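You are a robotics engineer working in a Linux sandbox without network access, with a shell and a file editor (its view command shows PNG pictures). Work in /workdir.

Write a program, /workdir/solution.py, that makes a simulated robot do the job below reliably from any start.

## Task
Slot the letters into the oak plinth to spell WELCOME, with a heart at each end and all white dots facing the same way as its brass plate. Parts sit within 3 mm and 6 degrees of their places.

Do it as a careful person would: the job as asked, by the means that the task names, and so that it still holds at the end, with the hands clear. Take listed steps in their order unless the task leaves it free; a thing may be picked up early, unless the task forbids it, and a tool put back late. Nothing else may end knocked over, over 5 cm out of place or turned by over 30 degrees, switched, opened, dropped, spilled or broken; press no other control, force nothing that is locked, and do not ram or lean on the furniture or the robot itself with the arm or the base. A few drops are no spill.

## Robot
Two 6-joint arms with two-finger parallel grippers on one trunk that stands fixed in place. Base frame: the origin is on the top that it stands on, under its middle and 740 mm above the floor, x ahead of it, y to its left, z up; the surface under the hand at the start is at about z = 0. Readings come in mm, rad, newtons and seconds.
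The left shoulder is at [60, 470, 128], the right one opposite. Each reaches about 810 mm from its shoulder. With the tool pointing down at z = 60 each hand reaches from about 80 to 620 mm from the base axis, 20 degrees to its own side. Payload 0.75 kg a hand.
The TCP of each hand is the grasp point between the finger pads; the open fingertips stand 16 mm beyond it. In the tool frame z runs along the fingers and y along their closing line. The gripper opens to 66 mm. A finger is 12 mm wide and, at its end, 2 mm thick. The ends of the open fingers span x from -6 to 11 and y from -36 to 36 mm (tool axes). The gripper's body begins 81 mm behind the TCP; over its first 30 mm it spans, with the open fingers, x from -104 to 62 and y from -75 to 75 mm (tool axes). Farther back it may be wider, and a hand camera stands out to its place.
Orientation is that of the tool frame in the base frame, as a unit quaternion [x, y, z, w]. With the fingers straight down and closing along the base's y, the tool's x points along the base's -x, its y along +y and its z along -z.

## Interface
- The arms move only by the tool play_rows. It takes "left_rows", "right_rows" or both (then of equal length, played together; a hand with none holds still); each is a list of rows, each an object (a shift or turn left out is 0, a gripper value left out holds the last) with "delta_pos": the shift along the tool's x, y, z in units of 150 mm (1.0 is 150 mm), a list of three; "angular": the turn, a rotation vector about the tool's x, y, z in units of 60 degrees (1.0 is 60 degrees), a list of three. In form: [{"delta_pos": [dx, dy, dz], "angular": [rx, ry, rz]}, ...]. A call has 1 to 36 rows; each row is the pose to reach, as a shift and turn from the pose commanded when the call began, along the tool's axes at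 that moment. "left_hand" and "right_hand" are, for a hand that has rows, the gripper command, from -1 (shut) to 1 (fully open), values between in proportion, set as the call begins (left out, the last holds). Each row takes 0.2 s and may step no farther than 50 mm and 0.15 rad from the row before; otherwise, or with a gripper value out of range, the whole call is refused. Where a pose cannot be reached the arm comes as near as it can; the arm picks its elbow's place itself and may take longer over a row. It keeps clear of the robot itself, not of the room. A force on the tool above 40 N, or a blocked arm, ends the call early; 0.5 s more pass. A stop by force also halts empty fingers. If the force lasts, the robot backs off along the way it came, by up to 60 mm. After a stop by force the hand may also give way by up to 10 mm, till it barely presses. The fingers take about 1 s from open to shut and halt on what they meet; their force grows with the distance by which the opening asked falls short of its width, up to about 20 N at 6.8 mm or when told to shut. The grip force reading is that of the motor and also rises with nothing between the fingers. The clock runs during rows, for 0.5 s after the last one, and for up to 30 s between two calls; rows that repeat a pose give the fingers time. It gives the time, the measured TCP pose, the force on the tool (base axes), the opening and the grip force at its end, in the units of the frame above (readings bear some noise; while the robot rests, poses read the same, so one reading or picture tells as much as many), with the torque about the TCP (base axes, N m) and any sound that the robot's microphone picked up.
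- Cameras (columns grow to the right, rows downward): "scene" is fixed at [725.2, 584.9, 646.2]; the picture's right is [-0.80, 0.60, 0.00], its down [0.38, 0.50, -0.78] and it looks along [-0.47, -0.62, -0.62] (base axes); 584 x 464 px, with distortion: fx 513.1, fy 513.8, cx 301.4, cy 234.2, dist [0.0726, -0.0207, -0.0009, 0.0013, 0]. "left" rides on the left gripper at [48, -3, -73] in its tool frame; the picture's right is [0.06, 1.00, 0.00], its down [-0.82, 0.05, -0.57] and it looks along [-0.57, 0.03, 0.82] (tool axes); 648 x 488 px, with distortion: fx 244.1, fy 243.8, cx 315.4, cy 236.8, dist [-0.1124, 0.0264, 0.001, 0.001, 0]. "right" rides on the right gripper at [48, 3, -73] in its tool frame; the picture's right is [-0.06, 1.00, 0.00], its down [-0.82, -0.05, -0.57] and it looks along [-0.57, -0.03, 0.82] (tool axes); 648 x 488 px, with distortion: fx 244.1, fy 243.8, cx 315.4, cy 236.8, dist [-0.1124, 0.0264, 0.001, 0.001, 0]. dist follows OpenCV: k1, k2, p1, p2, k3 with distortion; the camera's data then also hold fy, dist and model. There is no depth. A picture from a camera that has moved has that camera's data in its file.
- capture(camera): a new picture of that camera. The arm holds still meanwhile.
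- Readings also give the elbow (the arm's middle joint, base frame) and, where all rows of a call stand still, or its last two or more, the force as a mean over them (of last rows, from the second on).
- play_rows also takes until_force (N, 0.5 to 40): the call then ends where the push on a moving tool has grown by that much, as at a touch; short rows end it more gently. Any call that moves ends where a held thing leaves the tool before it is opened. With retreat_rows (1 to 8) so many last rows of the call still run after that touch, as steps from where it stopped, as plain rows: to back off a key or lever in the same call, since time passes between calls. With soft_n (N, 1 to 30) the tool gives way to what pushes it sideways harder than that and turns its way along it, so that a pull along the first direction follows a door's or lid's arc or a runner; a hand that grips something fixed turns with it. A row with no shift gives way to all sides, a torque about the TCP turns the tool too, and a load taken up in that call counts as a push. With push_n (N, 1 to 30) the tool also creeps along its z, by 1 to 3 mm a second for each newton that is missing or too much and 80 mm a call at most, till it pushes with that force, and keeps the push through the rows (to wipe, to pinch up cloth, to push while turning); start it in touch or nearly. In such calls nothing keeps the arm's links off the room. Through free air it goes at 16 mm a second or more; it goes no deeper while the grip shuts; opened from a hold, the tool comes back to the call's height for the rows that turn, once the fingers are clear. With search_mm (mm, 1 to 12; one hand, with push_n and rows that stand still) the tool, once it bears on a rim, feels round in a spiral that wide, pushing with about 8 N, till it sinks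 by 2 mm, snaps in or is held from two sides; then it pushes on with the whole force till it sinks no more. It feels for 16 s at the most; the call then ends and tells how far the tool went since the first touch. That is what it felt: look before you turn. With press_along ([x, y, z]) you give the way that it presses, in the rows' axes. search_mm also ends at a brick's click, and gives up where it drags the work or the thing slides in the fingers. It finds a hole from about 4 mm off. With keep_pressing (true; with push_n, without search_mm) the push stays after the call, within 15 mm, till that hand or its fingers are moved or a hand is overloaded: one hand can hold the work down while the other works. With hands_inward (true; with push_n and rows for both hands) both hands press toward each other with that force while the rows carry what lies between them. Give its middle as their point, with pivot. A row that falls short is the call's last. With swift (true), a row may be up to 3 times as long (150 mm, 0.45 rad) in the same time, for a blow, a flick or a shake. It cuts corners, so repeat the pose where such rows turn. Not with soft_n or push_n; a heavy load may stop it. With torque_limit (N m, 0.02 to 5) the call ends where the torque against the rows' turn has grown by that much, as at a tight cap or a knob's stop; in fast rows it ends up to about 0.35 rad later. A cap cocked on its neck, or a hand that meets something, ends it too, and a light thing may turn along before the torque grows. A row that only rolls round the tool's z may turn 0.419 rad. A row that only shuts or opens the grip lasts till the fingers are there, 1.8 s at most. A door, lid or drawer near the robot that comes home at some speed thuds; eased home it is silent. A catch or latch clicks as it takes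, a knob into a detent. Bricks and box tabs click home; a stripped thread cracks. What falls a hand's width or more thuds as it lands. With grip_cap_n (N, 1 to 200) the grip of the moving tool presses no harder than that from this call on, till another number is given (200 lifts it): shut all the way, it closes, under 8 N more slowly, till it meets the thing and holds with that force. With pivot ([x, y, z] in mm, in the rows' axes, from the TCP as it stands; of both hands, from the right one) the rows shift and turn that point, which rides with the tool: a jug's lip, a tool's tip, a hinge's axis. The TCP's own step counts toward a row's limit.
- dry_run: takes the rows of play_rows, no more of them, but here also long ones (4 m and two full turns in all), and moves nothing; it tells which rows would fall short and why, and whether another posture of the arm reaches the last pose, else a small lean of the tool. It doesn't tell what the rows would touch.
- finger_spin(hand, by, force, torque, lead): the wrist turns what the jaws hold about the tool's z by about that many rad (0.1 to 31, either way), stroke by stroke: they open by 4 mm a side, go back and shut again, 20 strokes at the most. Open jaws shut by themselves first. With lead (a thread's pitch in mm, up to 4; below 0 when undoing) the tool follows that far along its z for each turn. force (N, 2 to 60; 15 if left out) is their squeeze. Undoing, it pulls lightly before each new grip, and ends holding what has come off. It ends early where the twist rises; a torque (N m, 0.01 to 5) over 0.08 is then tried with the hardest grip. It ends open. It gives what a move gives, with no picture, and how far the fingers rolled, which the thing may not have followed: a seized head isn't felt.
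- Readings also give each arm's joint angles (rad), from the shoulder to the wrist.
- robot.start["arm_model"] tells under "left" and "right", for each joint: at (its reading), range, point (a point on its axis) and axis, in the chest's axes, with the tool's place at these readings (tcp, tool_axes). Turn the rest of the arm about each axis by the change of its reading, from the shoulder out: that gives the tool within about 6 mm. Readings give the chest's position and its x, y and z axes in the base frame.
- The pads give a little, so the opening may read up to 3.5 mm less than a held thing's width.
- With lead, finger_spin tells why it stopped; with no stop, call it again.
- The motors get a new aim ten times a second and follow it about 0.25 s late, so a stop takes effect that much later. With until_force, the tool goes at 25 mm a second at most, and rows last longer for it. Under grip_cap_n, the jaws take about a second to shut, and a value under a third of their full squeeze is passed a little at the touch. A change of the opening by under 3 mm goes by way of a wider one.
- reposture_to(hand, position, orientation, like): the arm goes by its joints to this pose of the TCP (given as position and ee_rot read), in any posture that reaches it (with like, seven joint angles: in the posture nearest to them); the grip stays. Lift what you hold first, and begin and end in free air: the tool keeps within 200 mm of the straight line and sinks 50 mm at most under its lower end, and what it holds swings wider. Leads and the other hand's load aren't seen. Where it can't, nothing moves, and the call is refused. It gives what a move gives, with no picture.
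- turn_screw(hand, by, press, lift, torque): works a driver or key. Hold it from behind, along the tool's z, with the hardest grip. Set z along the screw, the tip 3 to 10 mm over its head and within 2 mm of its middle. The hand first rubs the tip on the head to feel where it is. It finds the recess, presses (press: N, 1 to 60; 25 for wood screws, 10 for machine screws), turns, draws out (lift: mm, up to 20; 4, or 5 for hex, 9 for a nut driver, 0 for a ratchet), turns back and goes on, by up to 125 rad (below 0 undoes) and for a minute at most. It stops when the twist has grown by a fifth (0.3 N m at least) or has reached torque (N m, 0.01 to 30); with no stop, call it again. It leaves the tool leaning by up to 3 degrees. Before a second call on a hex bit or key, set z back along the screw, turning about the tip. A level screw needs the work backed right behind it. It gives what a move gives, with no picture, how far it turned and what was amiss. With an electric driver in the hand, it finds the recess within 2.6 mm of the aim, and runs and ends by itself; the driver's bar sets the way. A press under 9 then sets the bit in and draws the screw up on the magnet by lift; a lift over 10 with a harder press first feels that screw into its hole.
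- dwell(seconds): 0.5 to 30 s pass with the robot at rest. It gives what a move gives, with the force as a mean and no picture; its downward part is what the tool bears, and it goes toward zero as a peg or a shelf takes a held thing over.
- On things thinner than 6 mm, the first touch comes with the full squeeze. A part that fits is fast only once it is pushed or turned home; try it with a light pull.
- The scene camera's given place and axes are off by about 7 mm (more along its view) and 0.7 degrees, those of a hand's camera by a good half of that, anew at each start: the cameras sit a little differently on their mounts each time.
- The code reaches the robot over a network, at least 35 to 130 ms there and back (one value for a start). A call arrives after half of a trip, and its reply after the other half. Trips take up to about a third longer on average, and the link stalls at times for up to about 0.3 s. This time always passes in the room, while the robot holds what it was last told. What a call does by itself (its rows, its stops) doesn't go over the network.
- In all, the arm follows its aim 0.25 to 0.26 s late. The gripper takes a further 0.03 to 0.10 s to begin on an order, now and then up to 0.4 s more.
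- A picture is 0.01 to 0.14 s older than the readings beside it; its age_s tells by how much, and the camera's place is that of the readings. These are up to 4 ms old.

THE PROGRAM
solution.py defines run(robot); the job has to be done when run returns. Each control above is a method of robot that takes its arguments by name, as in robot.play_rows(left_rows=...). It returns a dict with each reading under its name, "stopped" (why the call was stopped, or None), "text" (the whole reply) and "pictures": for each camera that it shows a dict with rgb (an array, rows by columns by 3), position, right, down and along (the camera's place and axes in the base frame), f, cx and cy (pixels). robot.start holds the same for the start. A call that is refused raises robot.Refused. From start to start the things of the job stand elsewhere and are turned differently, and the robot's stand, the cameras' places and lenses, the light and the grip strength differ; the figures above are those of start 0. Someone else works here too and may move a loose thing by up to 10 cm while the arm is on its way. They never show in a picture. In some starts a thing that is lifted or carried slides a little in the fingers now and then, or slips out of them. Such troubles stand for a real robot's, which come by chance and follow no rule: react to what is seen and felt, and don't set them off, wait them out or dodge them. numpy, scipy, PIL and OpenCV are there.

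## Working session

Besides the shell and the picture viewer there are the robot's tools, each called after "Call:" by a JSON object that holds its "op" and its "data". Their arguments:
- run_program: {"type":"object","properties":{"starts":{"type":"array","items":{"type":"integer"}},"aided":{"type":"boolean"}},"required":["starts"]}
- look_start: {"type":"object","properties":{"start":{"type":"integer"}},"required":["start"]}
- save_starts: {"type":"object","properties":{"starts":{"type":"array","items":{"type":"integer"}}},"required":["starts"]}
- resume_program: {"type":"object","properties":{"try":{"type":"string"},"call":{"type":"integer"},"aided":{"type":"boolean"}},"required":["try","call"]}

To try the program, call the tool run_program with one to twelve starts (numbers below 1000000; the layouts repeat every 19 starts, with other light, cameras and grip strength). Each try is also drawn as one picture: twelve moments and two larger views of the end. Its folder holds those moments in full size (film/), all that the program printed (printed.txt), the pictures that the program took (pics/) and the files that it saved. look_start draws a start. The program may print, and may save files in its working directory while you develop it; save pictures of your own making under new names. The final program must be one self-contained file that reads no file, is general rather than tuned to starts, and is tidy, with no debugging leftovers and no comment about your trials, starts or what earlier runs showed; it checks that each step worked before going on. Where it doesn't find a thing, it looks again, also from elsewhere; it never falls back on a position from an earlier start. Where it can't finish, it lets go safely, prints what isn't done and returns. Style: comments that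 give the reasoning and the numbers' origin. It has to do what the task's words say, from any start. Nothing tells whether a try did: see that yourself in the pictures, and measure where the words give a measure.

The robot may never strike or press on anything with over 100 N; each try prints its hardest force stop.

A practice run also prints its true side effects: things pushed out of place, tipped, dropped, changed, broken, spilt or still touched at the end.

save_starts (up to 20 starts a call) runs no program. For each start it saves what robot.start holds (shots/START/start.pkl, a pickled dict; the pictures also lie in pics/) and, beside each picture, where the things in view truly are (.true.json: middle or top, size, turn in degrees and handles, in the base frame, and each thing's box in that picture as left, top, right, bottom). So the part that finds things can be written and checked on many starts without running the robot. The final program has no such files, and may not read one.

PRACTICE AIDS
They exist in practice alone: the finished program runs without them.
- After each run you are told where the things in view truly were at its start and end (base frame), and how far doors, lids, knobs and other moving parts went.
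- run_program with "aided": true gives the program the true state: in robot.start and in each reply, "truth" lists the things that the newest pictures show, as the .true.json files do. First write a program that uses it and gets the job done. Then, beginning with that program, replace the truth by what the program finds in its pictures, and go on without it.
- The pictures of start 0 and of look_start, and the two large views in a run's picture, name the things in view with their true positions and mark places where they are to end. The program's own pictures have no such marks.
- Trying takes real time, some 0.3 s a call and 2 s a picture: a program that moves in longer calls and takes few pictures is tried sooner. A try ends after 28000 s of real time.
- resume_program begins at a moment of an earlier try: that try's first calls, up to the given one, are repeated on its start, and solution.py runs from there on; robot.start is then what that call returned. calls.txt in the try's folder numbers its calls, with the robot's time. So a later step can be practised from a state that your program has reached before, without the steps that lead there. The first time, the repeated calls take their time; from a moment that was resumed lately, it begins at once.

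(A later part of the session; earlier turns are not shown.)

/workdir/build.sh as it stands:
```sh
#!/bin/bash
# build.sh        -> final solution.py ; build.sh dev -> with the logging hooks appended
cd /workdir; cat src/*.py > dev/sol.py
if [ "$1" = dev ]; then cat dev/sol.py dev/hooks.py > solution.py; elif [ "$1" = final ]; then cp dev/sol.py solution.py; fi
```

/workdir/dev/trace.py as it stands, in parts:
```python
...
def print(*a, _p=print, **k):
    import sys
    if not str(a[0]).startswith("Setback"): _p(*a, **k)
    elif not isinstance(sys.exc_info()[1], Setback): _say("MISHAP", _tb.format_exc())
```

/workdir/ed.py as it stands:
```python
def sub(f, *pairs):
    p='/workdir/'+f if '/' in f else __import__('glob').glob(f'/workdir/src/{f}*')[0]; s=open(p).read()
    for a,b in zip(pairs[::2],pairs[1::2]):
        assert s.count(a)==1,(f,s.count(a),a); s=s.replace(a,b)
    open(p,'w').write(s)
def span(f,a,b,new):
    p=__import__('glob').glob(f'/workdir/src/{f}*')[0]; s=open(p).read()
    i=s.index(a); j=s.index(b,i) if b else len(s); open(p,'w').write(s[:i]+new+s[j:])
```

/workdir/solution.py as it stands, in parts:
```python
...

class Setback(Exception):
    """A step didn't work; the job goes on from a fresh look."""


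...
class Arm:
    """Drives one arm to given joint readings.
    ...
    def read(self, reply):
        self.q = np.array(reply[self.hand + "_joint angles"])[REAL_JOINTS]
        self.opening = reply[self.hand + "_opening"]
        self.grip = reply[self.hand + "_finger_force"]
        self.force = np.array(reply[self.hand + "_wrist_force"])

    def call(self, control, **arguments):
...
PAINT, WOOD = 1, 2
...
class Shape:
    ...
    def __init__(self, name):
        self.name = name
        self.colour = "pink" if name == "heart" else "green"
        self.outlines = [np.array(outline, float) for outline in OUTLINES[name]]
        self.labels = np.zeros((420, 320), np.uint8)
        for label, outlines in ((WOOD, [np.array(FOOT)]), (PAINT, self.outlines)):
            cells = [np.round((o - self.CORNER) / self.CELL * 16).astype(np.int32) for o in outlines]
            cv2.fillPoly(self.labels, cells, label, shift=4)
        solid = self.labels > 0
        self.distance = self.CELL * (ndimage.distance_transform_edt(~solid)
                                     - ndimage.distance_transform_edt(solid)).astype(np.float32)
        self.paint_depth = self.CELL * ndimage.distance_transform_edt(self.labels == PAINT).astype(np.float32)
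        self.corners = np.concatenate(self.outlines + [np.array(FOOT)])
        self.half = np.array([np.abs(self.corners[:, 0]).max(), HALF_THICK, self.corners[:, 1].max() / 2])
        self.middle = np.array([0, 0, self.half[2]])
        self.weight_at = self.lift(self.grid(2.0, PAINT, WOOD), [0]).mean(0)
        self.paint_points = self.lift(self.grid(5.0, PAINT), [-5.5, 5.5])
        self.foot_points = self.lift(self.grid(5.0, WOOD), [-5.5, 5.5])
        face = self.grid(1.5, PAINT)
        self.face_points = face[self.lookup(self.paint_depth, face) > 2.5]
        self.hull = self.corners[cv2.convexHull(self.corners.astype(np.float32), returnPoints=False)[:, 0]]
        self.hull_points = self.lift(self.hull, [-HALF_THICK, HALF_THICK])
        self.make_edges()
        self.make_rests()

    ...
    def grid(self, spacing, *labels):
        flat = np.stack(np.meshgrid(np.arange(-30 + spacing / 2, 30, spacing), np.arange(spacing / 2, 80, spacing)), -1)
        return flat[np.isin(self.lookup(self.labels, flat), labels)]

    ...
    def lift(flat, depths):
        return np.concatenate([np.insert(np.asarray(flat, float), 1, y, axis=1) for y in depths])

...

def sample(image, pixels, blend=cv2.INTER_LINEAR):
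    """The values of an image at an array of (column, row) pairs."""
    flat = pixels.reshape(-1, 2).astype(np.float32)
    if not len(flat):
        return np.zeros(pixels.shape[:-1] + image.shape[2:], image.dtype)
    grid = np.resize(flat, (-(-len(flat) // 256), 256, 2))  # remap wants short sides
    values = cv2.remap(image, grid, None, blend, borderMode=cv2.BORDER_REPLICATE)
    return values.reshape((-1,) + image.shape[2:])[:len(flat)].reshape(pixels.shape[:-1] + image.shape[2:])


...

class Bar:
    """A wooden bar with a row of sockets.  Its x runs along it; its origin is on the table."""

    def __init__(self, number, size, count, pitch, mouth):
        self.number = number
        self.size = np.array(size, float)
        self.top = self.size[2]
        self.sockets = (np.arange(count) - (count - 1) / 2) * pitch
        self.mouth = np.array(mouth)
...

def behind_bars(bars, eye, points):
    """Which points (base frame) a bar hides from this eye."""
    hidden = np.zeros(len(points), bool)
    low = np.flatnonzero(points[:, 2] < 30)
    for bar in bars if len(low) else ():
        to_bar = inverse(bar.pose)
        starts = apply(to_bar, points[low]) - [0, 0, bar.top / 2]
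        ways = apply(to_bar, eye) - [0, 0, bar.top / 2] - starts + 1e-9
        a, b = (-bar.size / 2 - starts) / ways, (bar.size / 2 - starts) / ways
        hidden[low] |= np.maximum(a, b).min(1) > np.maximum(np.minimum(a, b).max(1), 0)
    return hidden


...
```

```bash
cd /workdir; cat > /tmp/e.py <<'EOF'
from ed import *
sub('25', '''        self.grip = reply[self.hand + "_finger_force"]
        self.force = np.array(reply[self.hand + "_wrist_force"])
''', '')
sub('30', '''        self.foot_points = self.lift(self.grid(5.0, WOOD), [-5.5, 5.5])
''', '')
for f, first in (('25','class Setback'),('40','def sample'),('50','class Bar:'),('60','def behind_bars')):
    sub(f, '-----\n\n'+first, '-----\n\n\n'+first)
EOF
PYTHONPATH=. python /tmp/e.py
cat >> dev/trace.py <<'EOF'


_read = Arm.read
def _read2(self, reply):
    _read(self, reply)
    self.grip = reply[self.hand + "_finger_force"]
    self.force = np.array(reply[self.hand + "_wrist_force"])
Arm.read = _read2
EOF
./build.sh final; python /tmp/unused.py; python -c "import solution; print('ok')"; wc -l solution.py; cp solution.py dev/final_v1.py
```

```text
def run 2588
ok
2591 solution.py
```

Call:
{"op": "run_program", "data": {"starts": [304,305,306,307,308,309], "aided": false}}

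```text
start 304: the program ran to its end; ended at 616 s after 324 calls; force stops 0; side effects: none; picture: runs/025_start304/film.png
truly, at the start (base frame, mm): oak plinth middle [509.0, -91.0, 15.0], turned 80.0 degrees; dotted heart middle [209.0, -197.0, 31.0], turned 31.0 degrees; dotted double-you letter middle [225.0, 197.0, 40.0], turned -56.0 degrees; dotted ee letter middle [231.0, -345.0, 40.0], turned 146.0 degrees; dotted ell letter middle [306.0, 171.0, 40.0], turned -160.0 degrees; dotted cee letter middle [299.0, -166.0, 40.0], turned 160.0 degrees; dotted oh letter middle [239.0, -53.0, 40.0], turned -132.0 degrees; dotted em letter middle [516.0, -433.0, 40.0], turned 71.0 degrees; dotted ee letter middle [460.0, 292.0, 40.0], turned 36.0 degrees; dotted heart middle [264.0, 91.0, 31.0], turned -152.0 degrees; dotted tee letter middle [385.0, -215.0, 46.0], turned 90.0 degrees; letter holder middle [385.0, -295.0, 10.0], turned 90.0 degrees; letter holder middle [385.0, 135.0, 10.0], turned 90.0 degrees
truly, at the end (base frame, mm): oak plinth middle [508.0, -91.0, 15.0], turned 80.0 degrees; dotted heart middle [469.0, -315.0, 47.0], turned 80.0 degrees; dotted double-you letter middle [479.0, -259.0, 56.0], turned 80.0 degrees; dotted ee letter middle [489.0, -204.0, 56.0], turned 80.0 degrees; dotted ell letter middle [499.0, -147.0, 56.0], turned 80.0 degrees; dotted cee letter middle [509.0, -91.0, 56.0], turned 80.0 degrees; dotted oh letter middle [518.0, -35.0, 56.0], turned 80.0 degrees; dotted em letter middle [528.0, 21.0, 56.0], turned 80.0 degrees; dotted ee letter middle [538.0, 78.0, 56.0], turned 80.0 degrees; dotted heart middle [548.0, 134.0, 47.0], turned 80.0 degrees; letter holder middle [385.0, -295.0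, 10.0], turned 90.0 degrees; dotted tee letter middle [385.0, -215.0, 46.0], turned 90.0 degrees
Setback: the E has slid in the fingers.
Done: all nine parts are seated.

start 305: the program ran to its end; ended at 577 s after 337 calls; force stops 0; side effects: none; picture: runs/025_start305/film.png
truly, at the start (base frame, mm): oak plinth middle [414.0, -113.0, 15.0], turned 92.0 degrees; dotted heart middle [333.0, -378.0, 31.0], turned 87.0 degrees; dotted double-you letter middle [378.0, 213.0, 40.0], turned -104.0 degrees; dotted ee letter middle [382.0, -427.0, 40.0], turned 59.0 degrees; dotted ell letter middle [218.0, -33.0, 40.0], turned -79.0 degrees; dotted cee letter middle [224.0, -168.0, 40.0], turned 53.0 degrees; dotted oh letter middle [220.0, -101.0, 40.0], turned 105.0 degrees; dotted em letter middle [361.0, -519.0, 40.0], turned -30.0 degrees; dotted ee letter middle [200.0, 189.0, 40.0], turned 122.0 degrees; dotted heart middle [285.0, 5.0, 37.0], turned 90.0 degrees; dotted tee letter middle [285.0, -265.0, 46.0], turned 90.0 degrees; letter holder middle [285.0, 85.0, 10.0], turned 90.0 degrees; letter holder middle [285.0, -345.0, 10.0], turned 90.0 degrees
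truly, at the end (base frame, mm): oak plinth middle [414.0, -113.0, 15.0], turned 92.0 degrees; dotted heart middle [423.0, -341.0, 47.0], turned 92.0 degrees; dotted double-you letter middle [422.0, -283.0, 56.0], turned 92.0 degrees; dotted ee letter middle [419.0, -227.0, 56.0], turned 92.0 degrees; dotted ell letter middle [417.0, -170.0, 56.0], turned 92.0 degrees; dotted cee letter middle [414.0, -113.0, 56.0], turned 92.0 degrees; dotted oh letter middle [412.0, -56.0, 56.0], turned 92.0 degrees; dotted em letter middle [409.0, 2.0, 56.0], turned 92.0 degrees; dotted ee letter middle [407.0, 57.0, 56.0], turned 92.0 degrees; dotted heart middle [405.0, 114.0, 47.0], turned 92.0 degrees; letter holder middle [285.0, -345.0, 10.0], turned 90.0 degrees; dotted tee letter middle [285.0, -265.0, 46.0], turned 90.0 degrees
Done: all nine parts are seated.

start 306: the program ran to its end; ended at 636 s after 316 calls; force stops 0; side effects: none; picture: runs/025_start306/film.png
truly, at the start (base frame, mm): oak plinth middle [506.0, -69.0, 15.0], turned -96.0 degrees; dotted heart middle [244.0, -197.0, 31.0], turned 138.0 degrees; dotted double-you letter middle [218.0, 272.0, 40.0], turned -165.0 degrees; dotted ee letter middle [241.0, -350.0, 40.0], turned 173.0 degrees; dotted ell letter middle [240.0, 204.0, 40.0], turned 166.0 degrees; dotted cee letter middle [290.0, -89.0, 40.0], turned 25.0 degrees; dotted oh letter middle [395.0, -14.0, 46.0], turned 97.0 degrees; dotted em letter middle [469.0, -422.0, 40.0], turned -126.0 degrees; dotted ee letter middle [303.0, 406.0, 40.0], turned -56.0 degrees; dotted heart middle [231.0, 44.0, 31.0], turned 136.0 degrees; dotted tee letter middle [335.0, -215.0, 46.0], turned 90.0 degrees; letter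 holder middle [376.0, 145.0, 10.0], turned 97.0 degrees; letter holder middle [335.0, -295.0, 10.0], turned 90.0 degrees
truly, at the end (base frame, mm): oak plinth middle [507.0, -70.0, 15.0], turned -96.0 degrees; dotted heart middle [482.0, -297.0, 47.0], turned -97.0 degrees; dotted double-you letter middle [526.0, 100.0, 56.0], turned -96.0 degrees; dotted ee letter middle [488.0, -240.0, 56.0], turned -97.0 degrees; dotted ell letter middle [514.0, -14.0, 56.0], turned -96.0 degrees; dotted cee letter middle [507.0, -70.0, 56.0], turned -96.0 degrees; dotted oh letter middle [501.0, -126.0, 56.0], turned -96.0 degrees; dotted em letter middle [494.0, -182.0, 56.0], turned -96.0 degrees; dotted ee letter middle [519.0, 44.0, 56.0], turned -96.0 degrees; dotted heart middle [533.0, 157.0, 47.0], turned -96.0 degrees; letter holder middle [335.0, -295.0, 10.0], turned 90.0 degrees; dotted tee letter middle [335.0, -215.0, 46.0], turned 90.0 degrees
Setback: the E doesn't go down.
Setback: the E doesn't look as expected.
Done: all nine parts are seated.

start 307: the program ran to its end; ended at 918 s after 573 calls; force stops 0; side effects: none; picture: runs/025_start307/film.png
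truly, at the start (base frame, mm): oak plinth middle [437.0, -124.0, 15.0], turned 97.0 degrees; dotted heart middle [117.0, -193.0, 31.0], turned -161.0 degrees; dotted double-you letter middle [401.0, 197.0, 40.0], turned -75.0 degrees; dotted ee letter middle [374.0, -435.0, 9.0], turned 63.0 degrees; dotted ell letter middle [82.0, 58.0, 40.0], turned 75.0 degrees; dotted cee letter middle [285.0, -185.0, 46.0], turned 90.0 degrees; dotted oh letter middle [192.0, -57.0, 23.0], turned 175.0 degrees; dotted em letter middle [175.0, -328.0, 40.0], turned -157.0 degrees; dotted ee letter middle [215.0, 262.0, 9.0], turned -115.0 degrees; dotted heart middle [126.0, -96.0, 31.0], turned 43.0 degrees; dotted tee letter middle [285.0, -265.0, 46.0], turned 90.0 degrees; letter holder middle [295.0, 96.0, 10.0], turned 87.0 degrees; letter holder middle [285.0, -345.0, 10.0], turned 90.0 degrees
truly, at the end (base frame, mm): oak plinth middle [437.0, -124.0, 15.0], turned 97.0 degrees; dotted heart middle [465.0, -349.0, 47.0], turned 98.0 degrees; dotted double-you letter middle [458.0, -293.0, 56.0], turned 98.0 degrees; dotted ee letter middle [451.0, -236.0, 56.0], turned 98.0 degrees; dotted ell letter middle [445.0, -180.0, 56.0], turned 98.0 degrees; dotted cee letter middle [438.0, -124.0, 56.0], turned 98.0 degrees; dotted oh letter middle [431.0, -66.0, 56.0], turned 98.0 degrees; dotted em letter middle [424.0, -10.0, 56.0], turned 97.0 degrees; dotted ee letter middle [417.0, 46.0, 56.0], turned 97.0 degrees; dotted heart middle [410.0, 102.0, 47.0], turned 97.0 degrees; letter holder middle [285.0, -345.0, 10.0], turned 90.0 degrees; dotted tee letter middle [285.0, -265.0, 46.0], turned 90.0 degrees
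Setback: the E is not between the fingers.
Setback: the E has slid in the fingers.
Setback: the E doesn't look as expected.
Setback: the O has slid in the fingers.
Setback: the L has slid in the fingers.
Setback: the E has slid in the fingers.
Done: all nine parts are seated.

start 308: the program ran to its end; ended at 811 s after 487 calls; force stops 0; side effects: none; picture: runs/025_start308/film.png
truly, at the start (base frame, mm): oak plinth middle [448.0, -32.0, 15.0], turned 88.0 degrees; dotted heart middle [201.0, -185.0, 31.0], turned 135.0 degrees; dotted double-you letter middle [203.0, 251.0, 40.0], turned 104.0 degrees; dotted ee letter middle [222.0, -354.0, 40.0], turned 36.0 degrees; dotted ell letter middle [191.0, 115.0, 40.0], turned -127.0 degrees; dotted cee letter middle [188.0, -121.0, 40.0], turned 113.0 degrees; dotted oh letter middle [192.0, 33.0, 23.0], turned -14.0 degrees; dotted em letter middle [156.0, -286.0, 40.0], turned 81.0 degrees; dotted ee letter middle [475.0, 304.0, 40.0], turned -142.0 degrees; dotted heart middle [362.0, 79.0, 31.0], turned 39.0 degrees; dotted tee letter middle [285.0, -165.0, 46.0], turned 90.0 degrees; letter holder middle [285.0, 185.0, 10.0], turned 90.0 degrees; letter holder middle [285.0, -245.0, 10.0], turned 90.0 degrees
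truly, at the end (base frame, mm): oak plinth middle [448.0, -32.0, 15.0], turned 88.0 degrees; dotted heart middle [440.0, -260.0, 47.0], turned 88.0 degrees; dotted double-you letter middle [442.0, -202.0, 56.0], turned 88.0 degrees; dotted ee letter middle [444.0, -146.0, 56.0], turned 87.0 degrees; dotted ell letter middle [447.0, -88.0, 56.0], turned 88.0 degrees; dotted cee letter middle [449.0, -31.0, 56.0], turned 89.0 degrees; dotted oh letter middle [451.0, 25.0, 56.0], turned 88.0 degrees; dotted em letter middle [453.0, 82.0, 56.0], turned 88.0 degrees; dotted ee letter middle [455.0, 140.0, 56.0], turned 88.0 degrees; dotted heart middle [458.0, 196.0, 47.0], turned 88.0 degrees; letter holder middle [285.0, -245.0, 10.0], turned 90.0 degrees; dotted tee letter middle [285.0, -165.0, 46.0], turned 90.0 degrees; letter holder middle [285.0, 185.0, 10.0], turned 90.0 degrees
Setback: the C has slid in the fingers.
Setback: stopped in row 25 (left hand): the held thing left the tool; the commanded pose is now the measured one.
Setback: the O has slipped out.
Setback: the arm fell short.
Setback: the heart has slid in the fingers.
Setback: the heart has slid in the fingers.
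Done: all nine parts are seated.

start 309: the program ran to its end; ended at 884 s after 624 calls; force stops 0; side effects: none; picture: runs/025_start309/film.png
truly, at the start (base frame, mm): oak plinth middle [558.0, -175.0, 15.0], turned 109.0 degrees; dotted heart middle [272.0, -347.0, 31.0], turned -13.0 degrees; dotted double-you letter middle [493.0, 254.0, 25.0], turned 177.0 degrees; dotted ee letter middle [312.0, -497.0, 22.0], turned -131.0 degrees; dotted ell letter middle [305.0, 129.0, 9.0], turned -106.0 degrees; dotted cee letter middle [316.0, -270.0, 40.0], turned -145.0 degrees; dotted oh letter middle [333.0, -44.0, 40.0], turned 113.0 degrees; dotted em letter middle [236.0, -508.0, 40.0], turned -173.0 degrees; dotted ee letter middle [248.0, 199.0, 40.0], turned 131.0 degrees; dotted heart middle [395.0, 9.0, 37.0], turned 91.0 degrees; dotted tee letter middle [393.0, -277.0, 46.0], turned 90.0 degrees; letter holder middle [394.0, 89.0, 10.0], turned 91.0 degrees; letter holder middle [393.0, -357.0, 10.0], turned 90.0 degrees
truly, at the end (base frame, mm): oak plinth middle [558.0, -175.0, 15.0], turned 109.0 degrees; dotted heart middle [631.0, -391.0, 47.0], turned 109.0 degrees; dotted double-you letter middle [612.0, -337.0, 56.0], turned 109.0 degrees; dotted ee letter middle [594.0, -283.0, 56.0], turned 109.0 degrees; dotted ell letter middle [576.0, -229.0, 56.0], turned 109.0 degrees; dotted cee letter middle [558.0, -175.0, 56.0], turned 109.0 degrees; dotted oh letter middle [539.0, -121.0, 56.0], turned 109.0 degrees; dotted em letter middle [522.0, -66.0, 56.0], turned 109.0 degrees; dotted ee letter middle [504.0, -13.0, 56.0], turned 108.0 degrees; dotted heart middle [486.0, 41.0, 47.0], turned 109.0 degrees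; letter holder middle [393.0, -357.0, 10.0], turned 90.0 degrees; dotted tee letter middle [393.0, -277.0, 46.0], turned 90.0 degrees
Setback: the E has slid in the fingers.
Setback: stopped in row 2 (left hand): the held thing left the tool; the commanded pose is now the measured one.
Setback: the E has slipped out.
Setback: the E has slid in the fingers.
Setback: the E has slid in the fingers.
Setback: the E has slid in the fingers.
Done: all nine parts are seated.
```

```bash
cd /workdir; ls runs/025_start306
```

```text
calls.txt
film
film.png
pics
printed.txt
solution.py
```

View /workdir/runs/025_start306/film.png

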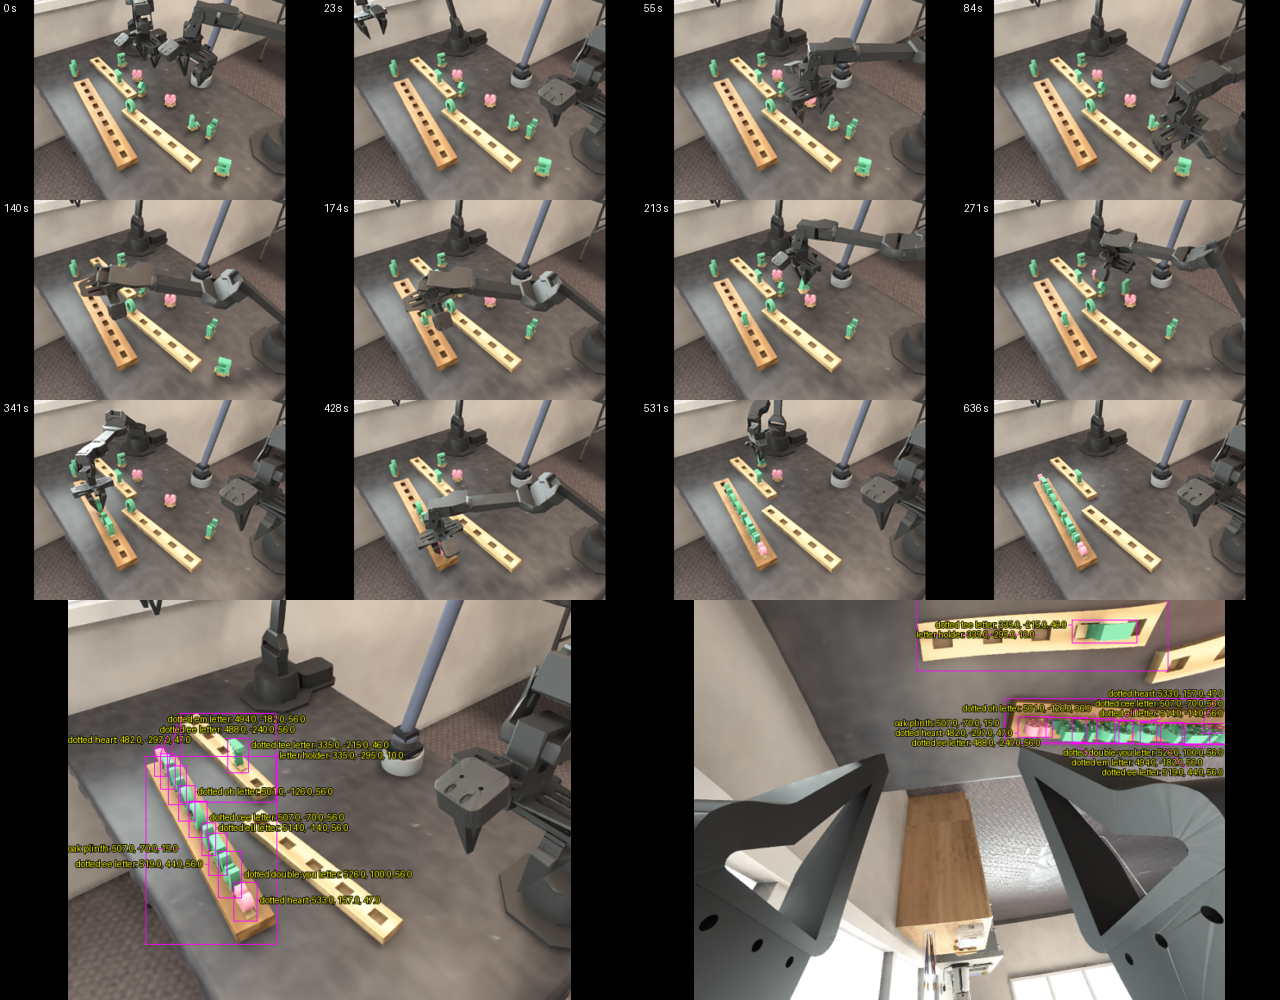

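Call:
{"op": "run_program", "data": {"starts": [310,311,312,313,314,315], "aided": false}}

```text
start 310: the program ran to its end; ended at 850 s after 559 calls; force stops 0; side effects: none; picture: runs/026_start310/film.png
truly, at the start (base frame, mm): oak plinth middle [511.0, -149.0, 15.0], turned 92.0 degrees; dotted heart middle [278.0, -281.0, 31.0], turned 66.0 degrees; dotted double-you letter middle [518.0, 220.0, 40.0], turned -6.0 degrees; dotted ee letter middle [229.0, -322.0, 40.0], turned -81.0 degrees; dotted ell letter middle [151.0, 28.0, 40.0], turned -94.0 degrees; dotted cee letter middle [301.0, -202.0, 40.0], turned -142.0 degrees; dotted oh letter middle [334.0, -27.0, 40.0], turned 91.0 degrees; dotted em letter middle [234.0, -528.0, 40.0], turned -73.0 degrees; dotted ee letter middle [285.0, 243.0, 9.0], turned 58.0 degrees; dotted heart middle [265.0, -75.0, 31.0], turned 144.0 degrees; letter holder middle [385.0, 85.0, 10.0], turned 90.0 degrees; dotted tee letter middle [385.0, -265.0, 46.0], turned 90.0 degrees; letter holder middle [385.0, -345.0, 10.0], turned 90.0 degrees
truly, at the end (base frame, mm): oak plinth middle [511.0, -149.0, 15.0], turned 92.0 degrees; dotted heart middle [521.0, -377.0, 47.0], turned 92.0 degrees; dotted double-you letter middle [517.0, -321.0, 56.0], turned 93.0 degrees; dotted ee letter middle [516.0, -264.0, 56.0], turned 92.0 degrees; dotted ell letter middle [513.0, -206.0, 56.0], turned 93.0 degrees; dotted cee letter middle [511.0, -149.0, 56.0], turned 92.0 degrees; dotted oh letter middle [509.0, -92.0, 56.0], turned -87.0 degrees; dotted em letter middle [507.0, -35.0, 56.0], turned 92.0 degrees; dotted ee letter middle [503.0, 22.0, 56.0], turned 92.0 degrees; dotted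 heart middle [502.0, 78.0, 47.0], turned 92.0 degrees; letter holder middle [385.0, -345.0, 10.0], turned 90.0 degrees; dotted tee letter middle [385.0, -265.0, 46.0], turned 90.0 degrees
Setback: the E doesn't look as expected.
Setback: the E doesn't look as expected.
Setback: the O has slid in the fingers.
Setback: the O has slid in the fingers.
Setback: the L has slid in the fingers.
Done: all nine parts are seated.

start 311: the program ran to its end; ended at 618 s after 363 calls; force stops 0; side effects: none; picture: runs/026_start311/film.png
truly, at the start (base frame, mm): oak plinth middle [533.0, -131.0, 15.0], turned 86.0 degrees; dotted heart middle [282.0, -251.0, 31.0], turned 23.0 degrees; dotted double-you letter middle [489.0, 198.0, 40.0], turned -55.0 degrees; dotted ee letter middle [260.0, -400.0, 40.0], turned 6.0 degrees; dotted ell letter middle [287.0, 55.0, 22.0], turned -144.0 degrees; dotted cee letter middle [245.0, -78.0, 40.0], turned 87.0 degrees; dotted oh letter middle [304.0, 22.0, 40.0], turned 116.0 degrees; dotted em letter middle [208.0, -448.0, 40.0], turned -151.0 degrees; dotted ee letter middle [441.0, 356.0, 40.0], turned 133.0 degrees; dotted heart middle [449.0, 42.0, 31.0], turned 92.0 degrees; dotted tee letter middle [385.0, -265.0, 46.0], turned 90.0 degrees; letter holder middle [385.0, 85.0, 10.0], turned 90.0 degrees; letter holder middle [385.0, -345.0, 10.0], turned 90.0 degrees
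truly, at the end (base frame, mm): oak plinth middle [533.0, -131.0, 15.0], turned 86.0 degrees; dotted heart middle [518.0, -358.0, 47.0], turned 86.0 degrees; dotted double-you letter middle [522.0, -302.0, 56.0], turned 86.0 degrees; dotted ee letter middle [526.0, -245.0, 56.0], turned 86.0 degrees; dotted ell letter middle [529.0, -188.0, 56.0], turned 86.0 degrees; dotted cee letter middle [533.0, -131.0, 56.0], turned 86.0 degrees; dotted oh letter middle [536.0, -74.0, 56.0], turned 86.0 degrees; dotted em letter middle [540.0, -17.0, 56.0], turned 86.0 degrees; dotted ee letter middle [544.0, 39.0, 56.0], turned 86.0 degrees; dotted heart middle [548.0, 97.0, 47.0], turned 86.0 degrees; letter holder middle [385.0, -345.0, 10.0], turned 90.0 degrees; dotted tee letter middle [385.0, -265.0, 46.0], turned 90.0 degrees
Done: all nine parts are seated.

start 312: the program ran to its end; ended at 589 s after 349 calls; force stops 0; side effects: none; picture: runs/026_start312/film.png
truly, at the start (base frame, mm): oak plinth middle [339.0, -82.0, 15.0], turned 89.0 degrees; dotted heart middle [101.0, -247.0, 31.0], turned -101.0 degrees; dotted double-you letter middle [210.0, 257.0, 40.0], turned 88.0 degrees; dotted ee letter middle [99.0, -350.0, 40.0], turned 94.0 degrees; dotted ell letter middle [146.0, 107.0, 40.0], turned 150.0 degrees; dotted cee letter middle [167.0, -106.0, 40.0], turned -15.0 degrees; dotted oh letter middle [99.0, -65.0, 40.0], turned -18.0 degrees; dotted em letter middle [154.0, -344.0, 40.0], turned 160.0 degrees; dotted ee letter middle [462.0, 264.0, 40.0], turned -150.0 degrees; dotted heart middle [241.0, 61.0, 37.0], turned 88.0 degrees; letter holder middle [244.0, 141.0, 10.0], turned 88.0 degrees; letter holder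 middle [235.0, -295.0, 10.0], turned 90.0 degrees; dotted tee letter middle [235.0, -215.0, 46.0], turned 90.0 degrees
truly, at the end (base frame, mm): oak plinth middle [339.0, -82.0, 15.0], turned 89.0 degrees; dotted heart middle [337.0, -310.0, 47.0], turned 89.0 degrees; dotted double-you letter middle [337.0, -253.0, 56.0], turned 89.0 degrees; dotted ee letter middle [337.0, -197.0, 56.0], turned 89.0 degrees; dotted ell letter middle [338.0, -139.0, 56.0], turned 89.0 degrees; dotted cee letter middle [339.0, -83.0, 56.0], turned 88.0 degrees; dotted oh letter middle [339.0, -25.0, 56.0], turned 89.0 degrees; dotted em letter middle [340.0, 32.0, 56.0], turned 89.0 degrees; dotted ee letter middle [341.0, 89.0, 56.0], turned 89.0 degrees; dotted heart middle [341.0, 145.0, 47.0], turned 89.0 degrees; letter holder middle [235.0, -295.0, 10.0], turned 90.0 degrees; dotted tee letter middle [235.0, -215.0, 46.0], turned 90.0 degrees
Done: all nine parts are seated.

start 313: the program ran to its end; ended at 768 s after 751 calls; force stops 0; side effects: none; picture: runs/026_start313/film.png
truly, at the start (base frame, mm): oak plinth middle [531.0, -141.0, 15.0], turned 105.0 degrees; dotted heart middle [261.0, -267.0, 37.0], turned 84.0 degrees; dotted double-you letter middle [567.0, 200.0, 40.0], turned 153.0 degrees; dotted ee letter middle [376.0, -285.0, 40.0], turned 61.0 degrees; dotted ell letter middle [239.0, -18.0, 40.0], turned 40.0 degrees; dotted cee letter middle [392.0, -211.0, 40.0], turned 106.0 degrees; dotted oh letter middle [319.0, -8.0, 40.0], turned 48.0 degrees; dotted em letter middle [522.0, -503.0, 40.0], turned 150.0 degrees; dotted ee letter middle [467.0, 192.0, 40.0], turned -106.0 degrees; dotted heart middle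 [385.0, 5.0, 37.0], turned 90.0 degrees; dotted tee letter middle [269.0, -188.0, 46.0], turned 84.0 degrees; letter holder middle [385.0, 85.0, 10.0], turned 90.0 degrees; letter holder middle [261.0, -267.0, 10.0], turned 84.0 degrees
truly, at the end (base frame, mm): oak plinth middle [531.0, -141.0, 15.0], turned 105.0 degrees; dotted heart middle [592.0, -362.0, 47.0], turned 105.0 degrees; dotted double-you letter middle [577.0, -306.0, 56.0], turned 105.0 degrees; dotted ee letter middle [561.0, -252.0, 56.0], turned 105.0 degrees; dotted ell letter middle [547.0, -196.0, 56.0], turned 105.0 degrees; dotted cee letter middle [532.0, -141.0, 56.0], turned 106.0 degrees; dotted oh letter middle [516.0, -86.0, 56.0], turned 105.0 degrees; dotted em letter middle [502.0, -32.0, 56.0], turned 105.0 degrees; dotted ee letter middle [487.0, 24.0, 56.0], turned 105.0 degrees; dotted heart middle [471.0, 79.0, 47.0], turned 105.0 degrees; letter holder middle [261.0, -267.0, 10.0], turned 84.0 degrees; dotted tee letter middle [269.0, -188.0, 46.0], turned 84.0 degrees
Setback: the way down is not clear.
Setback: stopped in row 7 (right hand): the held thing left the tool; the commanded pose is now the measured one.
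Setback: the C has slipped out.
Setback: the C doesn't look as expected.
Done: all nine parts are seated.

start 314: the program ran to its end; ended at 900 s after 445 calls; force stops 0; side effects: none; picture: runs/026_start314/film.png
truly, at the start (base frame, mm): oak plinth middle [528.0, -134.0, 15.0], turned 85.0 degrees; dotted heart middle [269.0, -211.0, 31.0], turned -92.0 degrees; dotted double-you letter middle [544.0, 233.0, 40.0], turned 5.0 degrees; dotted ee letter middle [225.0, -327.0, 40.0], turned 145.0 degrees; dotted ell letter middle [450.0, 145.0, 9.0], turned -35.0 degrees; dotted cee letter middle [328.0, -224.0, 40.0], turned 79.0 degrees; dotted oh letter middle [274.0, -65.0, 40.0], turned -15.0 degrees; dotted em letter middle [268.0, -439.0, 40.0], turned 105.0 degrees; dotted ee letter middle [259.0, 271.0, 40.0], turned 148.0 degrees; dotted heart middle [333.0, -33.0, 24.0], turned -99.0 degrees; letter holder middle [379.0, 65.0, 10.0], turned 88.0 degrees; dotted tee letter middle [385.0, -265.0, 46.0], turned 90.0 degrees; letter holder middle [385.0, -345.0, 10.0], turned 90.0 degrees
truly, at the end (base frame, mm): oak plinth middle [529.0, -134.0, 15.0], turned 85.0 degrees; dotted heart middle [508.0, -361.0, 47.0], turned 85.0 degrees; dotted double-you letter middle [514.0, -304.0, 56.0], turned 85.0 degrees; dotted ee letter middle [519.0, -247.0, 56.0], turned 85.0 degrees; dotted ell letter middle [524.0, -190.0, 56.0], turned 86.0 degrees; dotted cee letter middle [529.0, -133.0, 56.0], turned 85.0 degrees; dotted oh letter middle [534.0, -78.0, 56.0], turned 85.0 degrees; dotted em letter middle [539.0, -20.0, 56.0], turned 85.0 degrees; dotted ee letter middle [544.0, 36.0, 56.0], turned 85.0 degrees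; dotted heart middle [549.0, 93.0, 47.0], turned 85.0 degrees; letter holder middle [385.0, -345.0, 10.0], turned 90.0 degrees; dotted tee letter middle [385.0, -265.0, 46.0], turned 90.0 degrees
Setback: stopped in row 8 (right hand): the held thing left the tool; the commanded pose is now the measured one.
Setback: the C has slipped out.
Setback: the L has slid in the fingers.
Setback: the L doesn't look as expected.
Setback: the heart has slid in the fingers.
Done: all nine parts are seated.

start 315: the program ran to its end; ended at 644 s after 381 calls; force stops 0; side effects: none; picture: runs/026_start315/film.png
truly, at the start (base frame, mm): oak plinth middle [491.0, -92.0, 15.0], turned 80.0 degrees; dotted heart middle [240.0, -306.0, 24.0], turned -163.0 degrees; dotted double-you letter middle [214.0, 112.0, 40.0], turned -68.0 degrees; dotted ee letter middle [547.0, -401.0, 40.0], turned 4.0 degrees; dotted ell letter middle [351.0, 155.0, 46.0], turned 90.0 degrees; dotted cee letter middle [246.0, -257.0, 9.0], turned 99.0 degrees; dotted oh letter middle [263.0, -101.0, 40.0], turned 67.0 degrees; dotted em letter middle [215.0, -453.0, 40.0], turned -74.0 degrees; dotted ee letter middle [163.0, 136.0, 40.0], turned 69.0 degrees; dotted heart middle [270.0, 16.0, 31.0], turned 157.0 degrees; dotted tee letter middle [335.0, -215.0, 46.0], turned 90.0 degrees; letter holder middle [351.0, 155.0, 10.0], turned 90.0 degrees; letter holder middle [335.0, -295.0, 10.0], turned 90.0 degrees
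truly, at the end (base frame, mm): oak plinth middle [491.0, -91.0, 15.0], turned 80.0 degrees; dotted heart middle [453.0, -316.0, 47.0], turned 80.0 degrees; dotted double-you letter middle [462.0, -260.0, 56.0], turned 81.0 degrees; dotted ee letter middle [471.0, -204.0, 56.0], turned 81.0 degrees; dotted ell letter middle [481.0, -148.0, 56.0], turned 80.0 degrees; dotted cee letter middle [491.0, -91.0, 56.0], turned 81.0 degrees; dotted oh letter middle [500.0, -35.0, 56.0], turned 80.0 degrees; dotted em letter middle [509.0, 21.0, 56.0], turned 81.0 degrees; dotted ee letter middle [520.0, 78.0, 56.0], turned 80.0 degrees; dotted heart middle [529.0, 134.0, 47.0], turned 81.0 degrees; letter holder middle [335.0, -295.0, 10.0], turned 90.0 degrees; dotted tee letter middle [335.0, -215.0, 46.0], turned 90.0 degrees; letter holder middle [351.0, 155.0, 10.0], turned 90.0 degrees
Done: all nine parts are seated.
```

```bash
cd /workdir; ls runs/026_start310/pics | head -5; ls runs/026_start310/pics | wc -l; ls runs/026_start310/pics | tail -12; tail -5 runs/026_start310/calls.txt | cut -c1-200; cat runs/026_start310/pics/$(ls runs/026_start310/pics | tail -2 | head -1) | head -c 900; cat dev/trace.py
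```

```text
000_left.json
000_left.png
000_right.json
000_right.png
000_scene.json
262
587_right.json
587_right.png
591_right.json
591_right.png
595_right.json
595_right.png
598_right.json
598_right.png
601_right.json
601_right.png
603_right.json
603_right.png
555 841.6 s capture
556 844.5 s play_rows
557 844.6 s capture
558 845.5 s reposture_to
559 849.9 s play_rows
{"position": [334.5, 12.7, 222.3], "right": [0.1001, 0.9898, 0.1006], "down": [0.2995, -0.1264, 0.9458], "along": [0.9489, -0.0646, -0.309], "f": 244.1, "cx": 315.4, "cy": 236.8, "fy": 243.8, "dist": [-0.1124, 0.0264, 0.001, 0.001, 0], "model": "radial", "age_s": 0.043}_NOTES = []
def _wrap(cls, name):
    def deco(f):
        old = getattr(cls, name)
        setattr(cls, name, lambda self, *a, **k: f(self, lambda: old(self, *a, **k), *a, **k))
    return deco
def _tw(t): return to_twist(t) * np.r_[1, 1, 1, [1 / DEG] * 3]
def _ps(at): return f"{at[:3,3]} yaw {heading(at)/DEG:.0f} up {np.round(at[2,:3]*100).astype(int)}"
def _truth(w, part):
    r = next((r for n, k, r in _REC.log[::-1] if n == "capture"), {})
    c = [t for t in r.get("truth") or [] if "dotted" in t["name"] and np.linalg.norm(part.middle() - t["centre"]) < 30]
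    if not c: return ""
    t = min(c, key=lambda t: np.linalg.norm(part.middle() - t["centre"]))
    return f"TRUTH d {part.middle() - t['centre']} dyaw {wrap(heading(part.pose) - t['yaw']*DEG)/DEG:.1f} tilt {t['tilt']} (est {np.arccos(min(1,part.pose[2,2]))/DEG:.1f})"
def _note(kind, w, **kw):
    _NOTES.append(dict(kind=kind, call=len(_REC.log), x=w.cal.x.copy(), bars=[b.pose.copy() for b in w.cal.bars], parts=[(p.shape.name, p.pose.copy()) for p in w.parts], **kw))
@_wrap(Scout, "survey")
def _(w, go, *a):
    go(); _say("SURVEY", [_ps(b.pose) for b in w.cal.bars])
    for p in w.parts: _say("   ", p.shape.name, _ps(p.pose), round(p.sure, 1))
@_wrap(Scout, "align")
def _(w, go, v):
    old = [b.pose for b in w.cal.bars]; ok = go(); w.last_view = v; hand = v.camera
    for a, b in zip(old, w.cal.bars):
        d = _tw(inverse(a) @ b.pose)[[0, 1, 5]]
        if np.abs(d * [1, 1, 4]).max() > 1.5: _say("  MOVED", b.number, d)
    _note("look", w, pose=v.pose.copy(), hand=hand, eye=w.cal.eye(hand), hold=w.hold and (w.hold.part.shape.name, w.hold.grasp.tool.copy(), w.hold.hand))
    _say("  look", hand, [tuple(map(int, np.sum(b.agreement(v), 1))) for b in w.cal.bars], "slack", v.slack * np.r_[1, 1, 1, [1 / DEG] * 3]); return ok
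@_wrap(Scout, "search")
def _(w, go, spot):
    _say("SEARCH", spot); old = list(w.parts); go()
    _say("   found", [(p.shape.name, _ps(p.pose), round(p.sure, 1)) for p in w.parts if p not in old], "total", len(w.parts))
@_wrap(Scout, "remeasure")
def _(w, go, p):
    old = p.pose; go(); _say("REMEASURE", p.shape.name, _tw(inverse(old) @ p.pose), _truth(w, p))
@_wrap(Scout, "find_dots")
def _(w, go, p):
    s = p.sure; go()
    if s != p.sure: _say("DOTS", p.shape.name, round(s, 2), round(p.sure, 2))
@_wrap(Handler, "pick")
def _(w, go, p, s):
    _say(f"PICK {p.shape.name}->{s.socket} {s.hand} {'A' if s.grasp.by_faces else 'B'} pad {apply(s.grasp.tool, PAD)} x {s.grasp.tool[:3,0]} lean {np.arccos(-(p.pose@s.grasp.tool)[2,2])/DEG:.0f}>{np.arccos(-(s.to@s.grasp.tool)[2,2])/DEG:.0f} cost {s.cost:.1f}", "SEAT" if s.seats else _ps(s.to))
    go(); a = w.arms[s.hand]; _say("  held", a.opening, a.grip, "off plan", _tw(inverse(s.grasp.tool) @ w.hold.grasp.tool))
@_wrap(Handler, "drag")
def _(w, go, p, s):
    _say(f"DRAG {p.shape.name} {s.hand} from {p.middle()} by {s.to[:3,3]-p.pose[:3,3]} lean {np.arccos(-(p.pose@s.grasp.tool)[2,2])/DEG:.0f}"); go()
    _say("  drag F", _REC.log[-2][2][s.hand + "_wrist_force"])
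_DROP = float(open("/workdir/dev/DROP").read()) if _os.path.exists("/workdir/dev/DROP") else 0
_RNG, _DROPS = None, []
@_wrap(Mover, "travel")
def _(w, go, hand, goal):
    global _RNG
    _RNG = _RNG or np.random.default_rng(int(_os.getcwd().split("start")[-1]) if "start" in _os.getcwd() else 0)
    if w.hold and not w.tries and len(_DROPS) < 6 and _RNG.random() < _DROP:
        legs = w.paths(hand).route(w.arms[hand].q, goal)
        if legs:
            path = subdivide(hand, [w.arms[hand].q] + legs[0] + legs[1], 15.0); _DROPS.append(1)
            w.arms[hand].follow(path[1:max(3, int(len(path) * _RNG.uniform(.2, 1.05)))]); w.arms[hand].fingers(60.0)
            raise Setback("INJECTED")
    go()
@_wrap(Handler, "locate")
def _(w, go, p, v, *a):
    old = p.pose.copy()
    try: go()
    finally: _say("  locate", p.shape.name, _tw(inverse(old) @ p.pose), "share %.2f" % fit_part(p.shape, p.pose, [v], w.cal.bars, AT_REST, (2,))[1], _truth(w, p))
_fh, _FITS = fit_held, []
def fit_held(shape, grasp, views, bars):
    _FITS.append(_fh(shape, grasp, views, bars)); return _FITS[-1]
def _held_truth(w):
    h = w.hold; h.part.pose = w.tool(h.hand) @ inverse(h.grasp.tool); return _truth(w, h.part)
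@_wrap(Handler, "note_hold")
def _(w, go, *a):
    go(); h = w.hold; _say("  note", _tw(h.grasp.tool @ inverse(h.look[0].tool)), "share %.2f" % h.look[1], _held_truth(w))
@_wrap(Handler, "check_hold")
def _(w, go, *a):
    old = w.hold; del _FITS[:]
    try: go()
    finally: _FITS and _say("  check" + "*" * (w.hold is not old), _tw(old.look[0].tool @ inverse(_FITS[0][0].tool)), "share %.2f/%.2f" % (_FITS[0][1], old.look[1]), _held_truth(w))
    if _os.path.exists("/workdir/dev/FORCE") and not w.tries: raise Setback("forced")
@_wrap(Handler, "measure_hold")
def _(w, go, *a):
    old = w.hold.grasp.tool; go(); _say("  MEASURED", _tw(old @ inverse(w.hold.grasp.tool)), "pad", apply(w.hold.grasp.tool, PAD))
@_wrap(Handler, "put")
def _(w, go, s):
    if w.tries: _say("PUT again", "SEAT" if s.seats else _ps(s.to), "cost %.1f" % s.cost)
    go()
@_wrap(Mover, "wiggle")
def _(w, go, hand, goal):
    go(); _say("  WIGGLE", w.tool(hand)[:3, 3] - goal[:3, 3], "F", w.arms[hand].force)
@_wrap(Scout, "find_bars_again")
def _(w, go):
    old = [b.pose for b in w.bars]; go(); _say("BARS", [_tw(inverse(a) @ b.pose)[[0, 1, 5]] for a, b in zip(old, w.bars)])
@_wrap(Arm, "feel_for_hole")
def _(a, go):
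    go(); _say("  FEEL", [l[-60:] for l in _REC.log[-2][2]["text"].split("\n") if "touch" in l])
@_wrap(Mover, "glide")
def _(w, go, hand, goal, *a, **k):
    go(); t = w.tool(hand); _say("    glide miss", t[:3, 3] - goal[:3, 3], "ang %.1f" % (gap(t, goal)[1] / DEG), "z %.1f" % t[2, 3], "F", w.arms[hand].force)
_se = Setback.__init__
_COUNT = []
def _init(self, *a):
    _say("SETBACK", *a); _COUNT.append(1); Exception.__init__(self, *a)
    if len(_COUNT) > 40: raise RuntimeError("dev limit")
Setback.__init__ = _init
def print(*a, _p=print, **k):
    import sys
    if not str(a[0]).startswith("Setback"): _p(*a, **k)
    elif not isinstance(sys.exc_info()[1], Setback): _say("MISHAP", _tb.format_exc())


_read = Arm.read
def _read2(self, reply):
    _read(self, reply)
    self.grip = reply[self.hand + "_finger_force"]
    self.force = np.array(reply[self.hand + "_wrist_force"])
Arm.read = _read2
```

View /workdir/runs/026_start310/film.png

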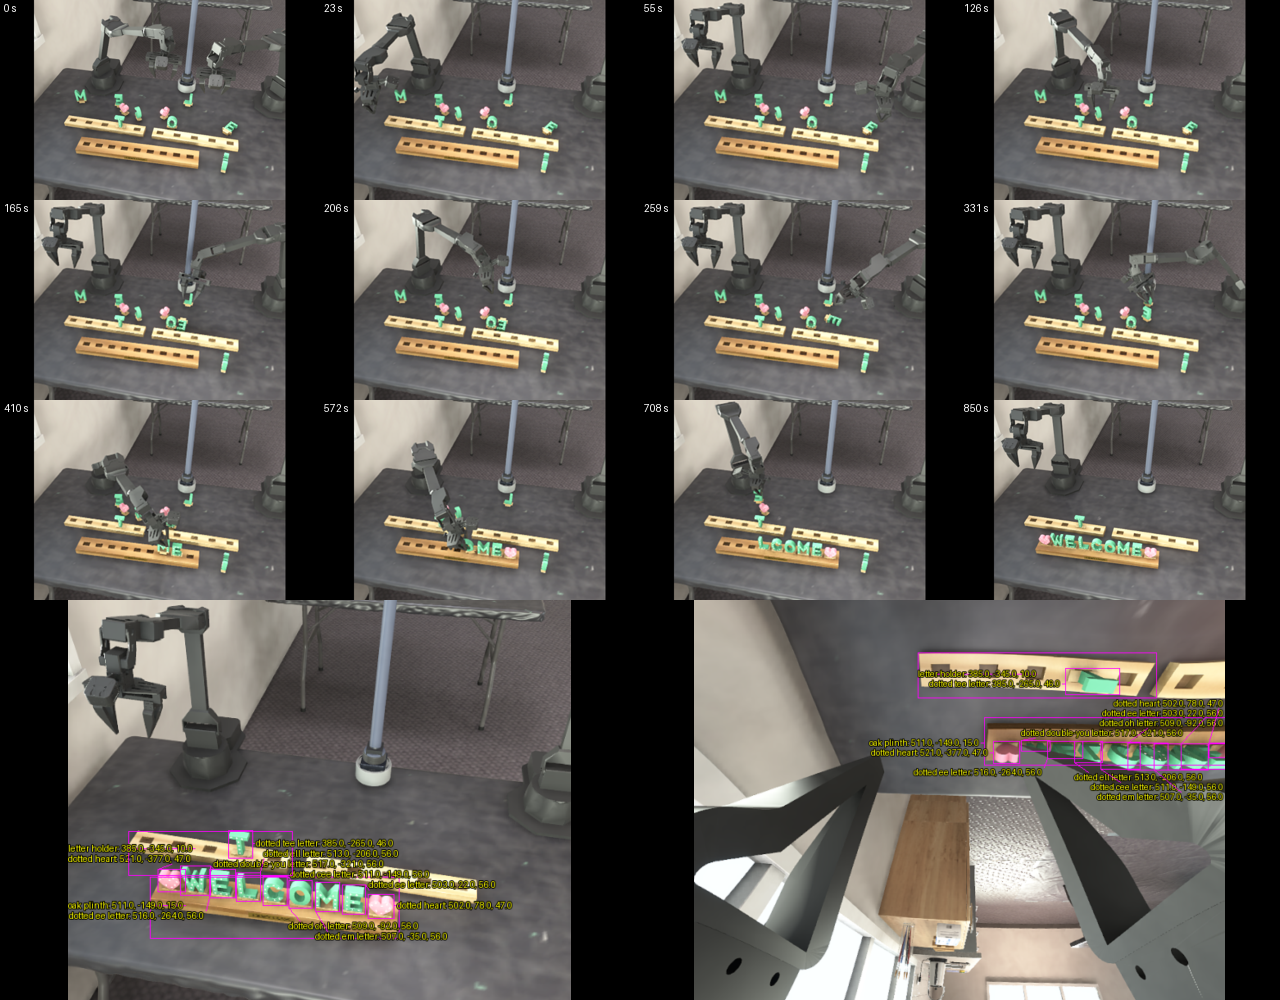

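```bash
cd /workdir; cat mont.py; python - <<'EOF'
import cv2, numpy as np, glob
fs=sorted(glob.glob('runs/026_start310/pics/*.png'))[-4:]
ims=[cv2.imread(f) for f in fs]
for i,f in zip(ims,fs): cv2.putText(i,f.split('/')[-1],(5,20),0,.7,(0,255,255),2)
cv2.imwrite('v/a.png',np.vstack([np.hstack(ims[:2]),np.hstack(ims[2:])]))
EOF
```

```text
import sys, cv2, numpy as np
out, cols = sys.argv[1], int(sys.argv[2])
ims=[]
for f in sys.argv[3:]:
    im=cv2.imread(f); im=cv2.resize(im,(648,488)) if im.shape[:2]!=(488,648) else im
    cv2.putText(im,f.split('/')[-1],(4,480),0,0.55,(0,255,255),1); ims.append(im)
while len(ims)%cols: ims.append(ims[0]*0)
cv2.imwrite(out,np.vstack([np.hstack(ims[i:i+cols]) for i in range(0,len(ims),cols)]))
```

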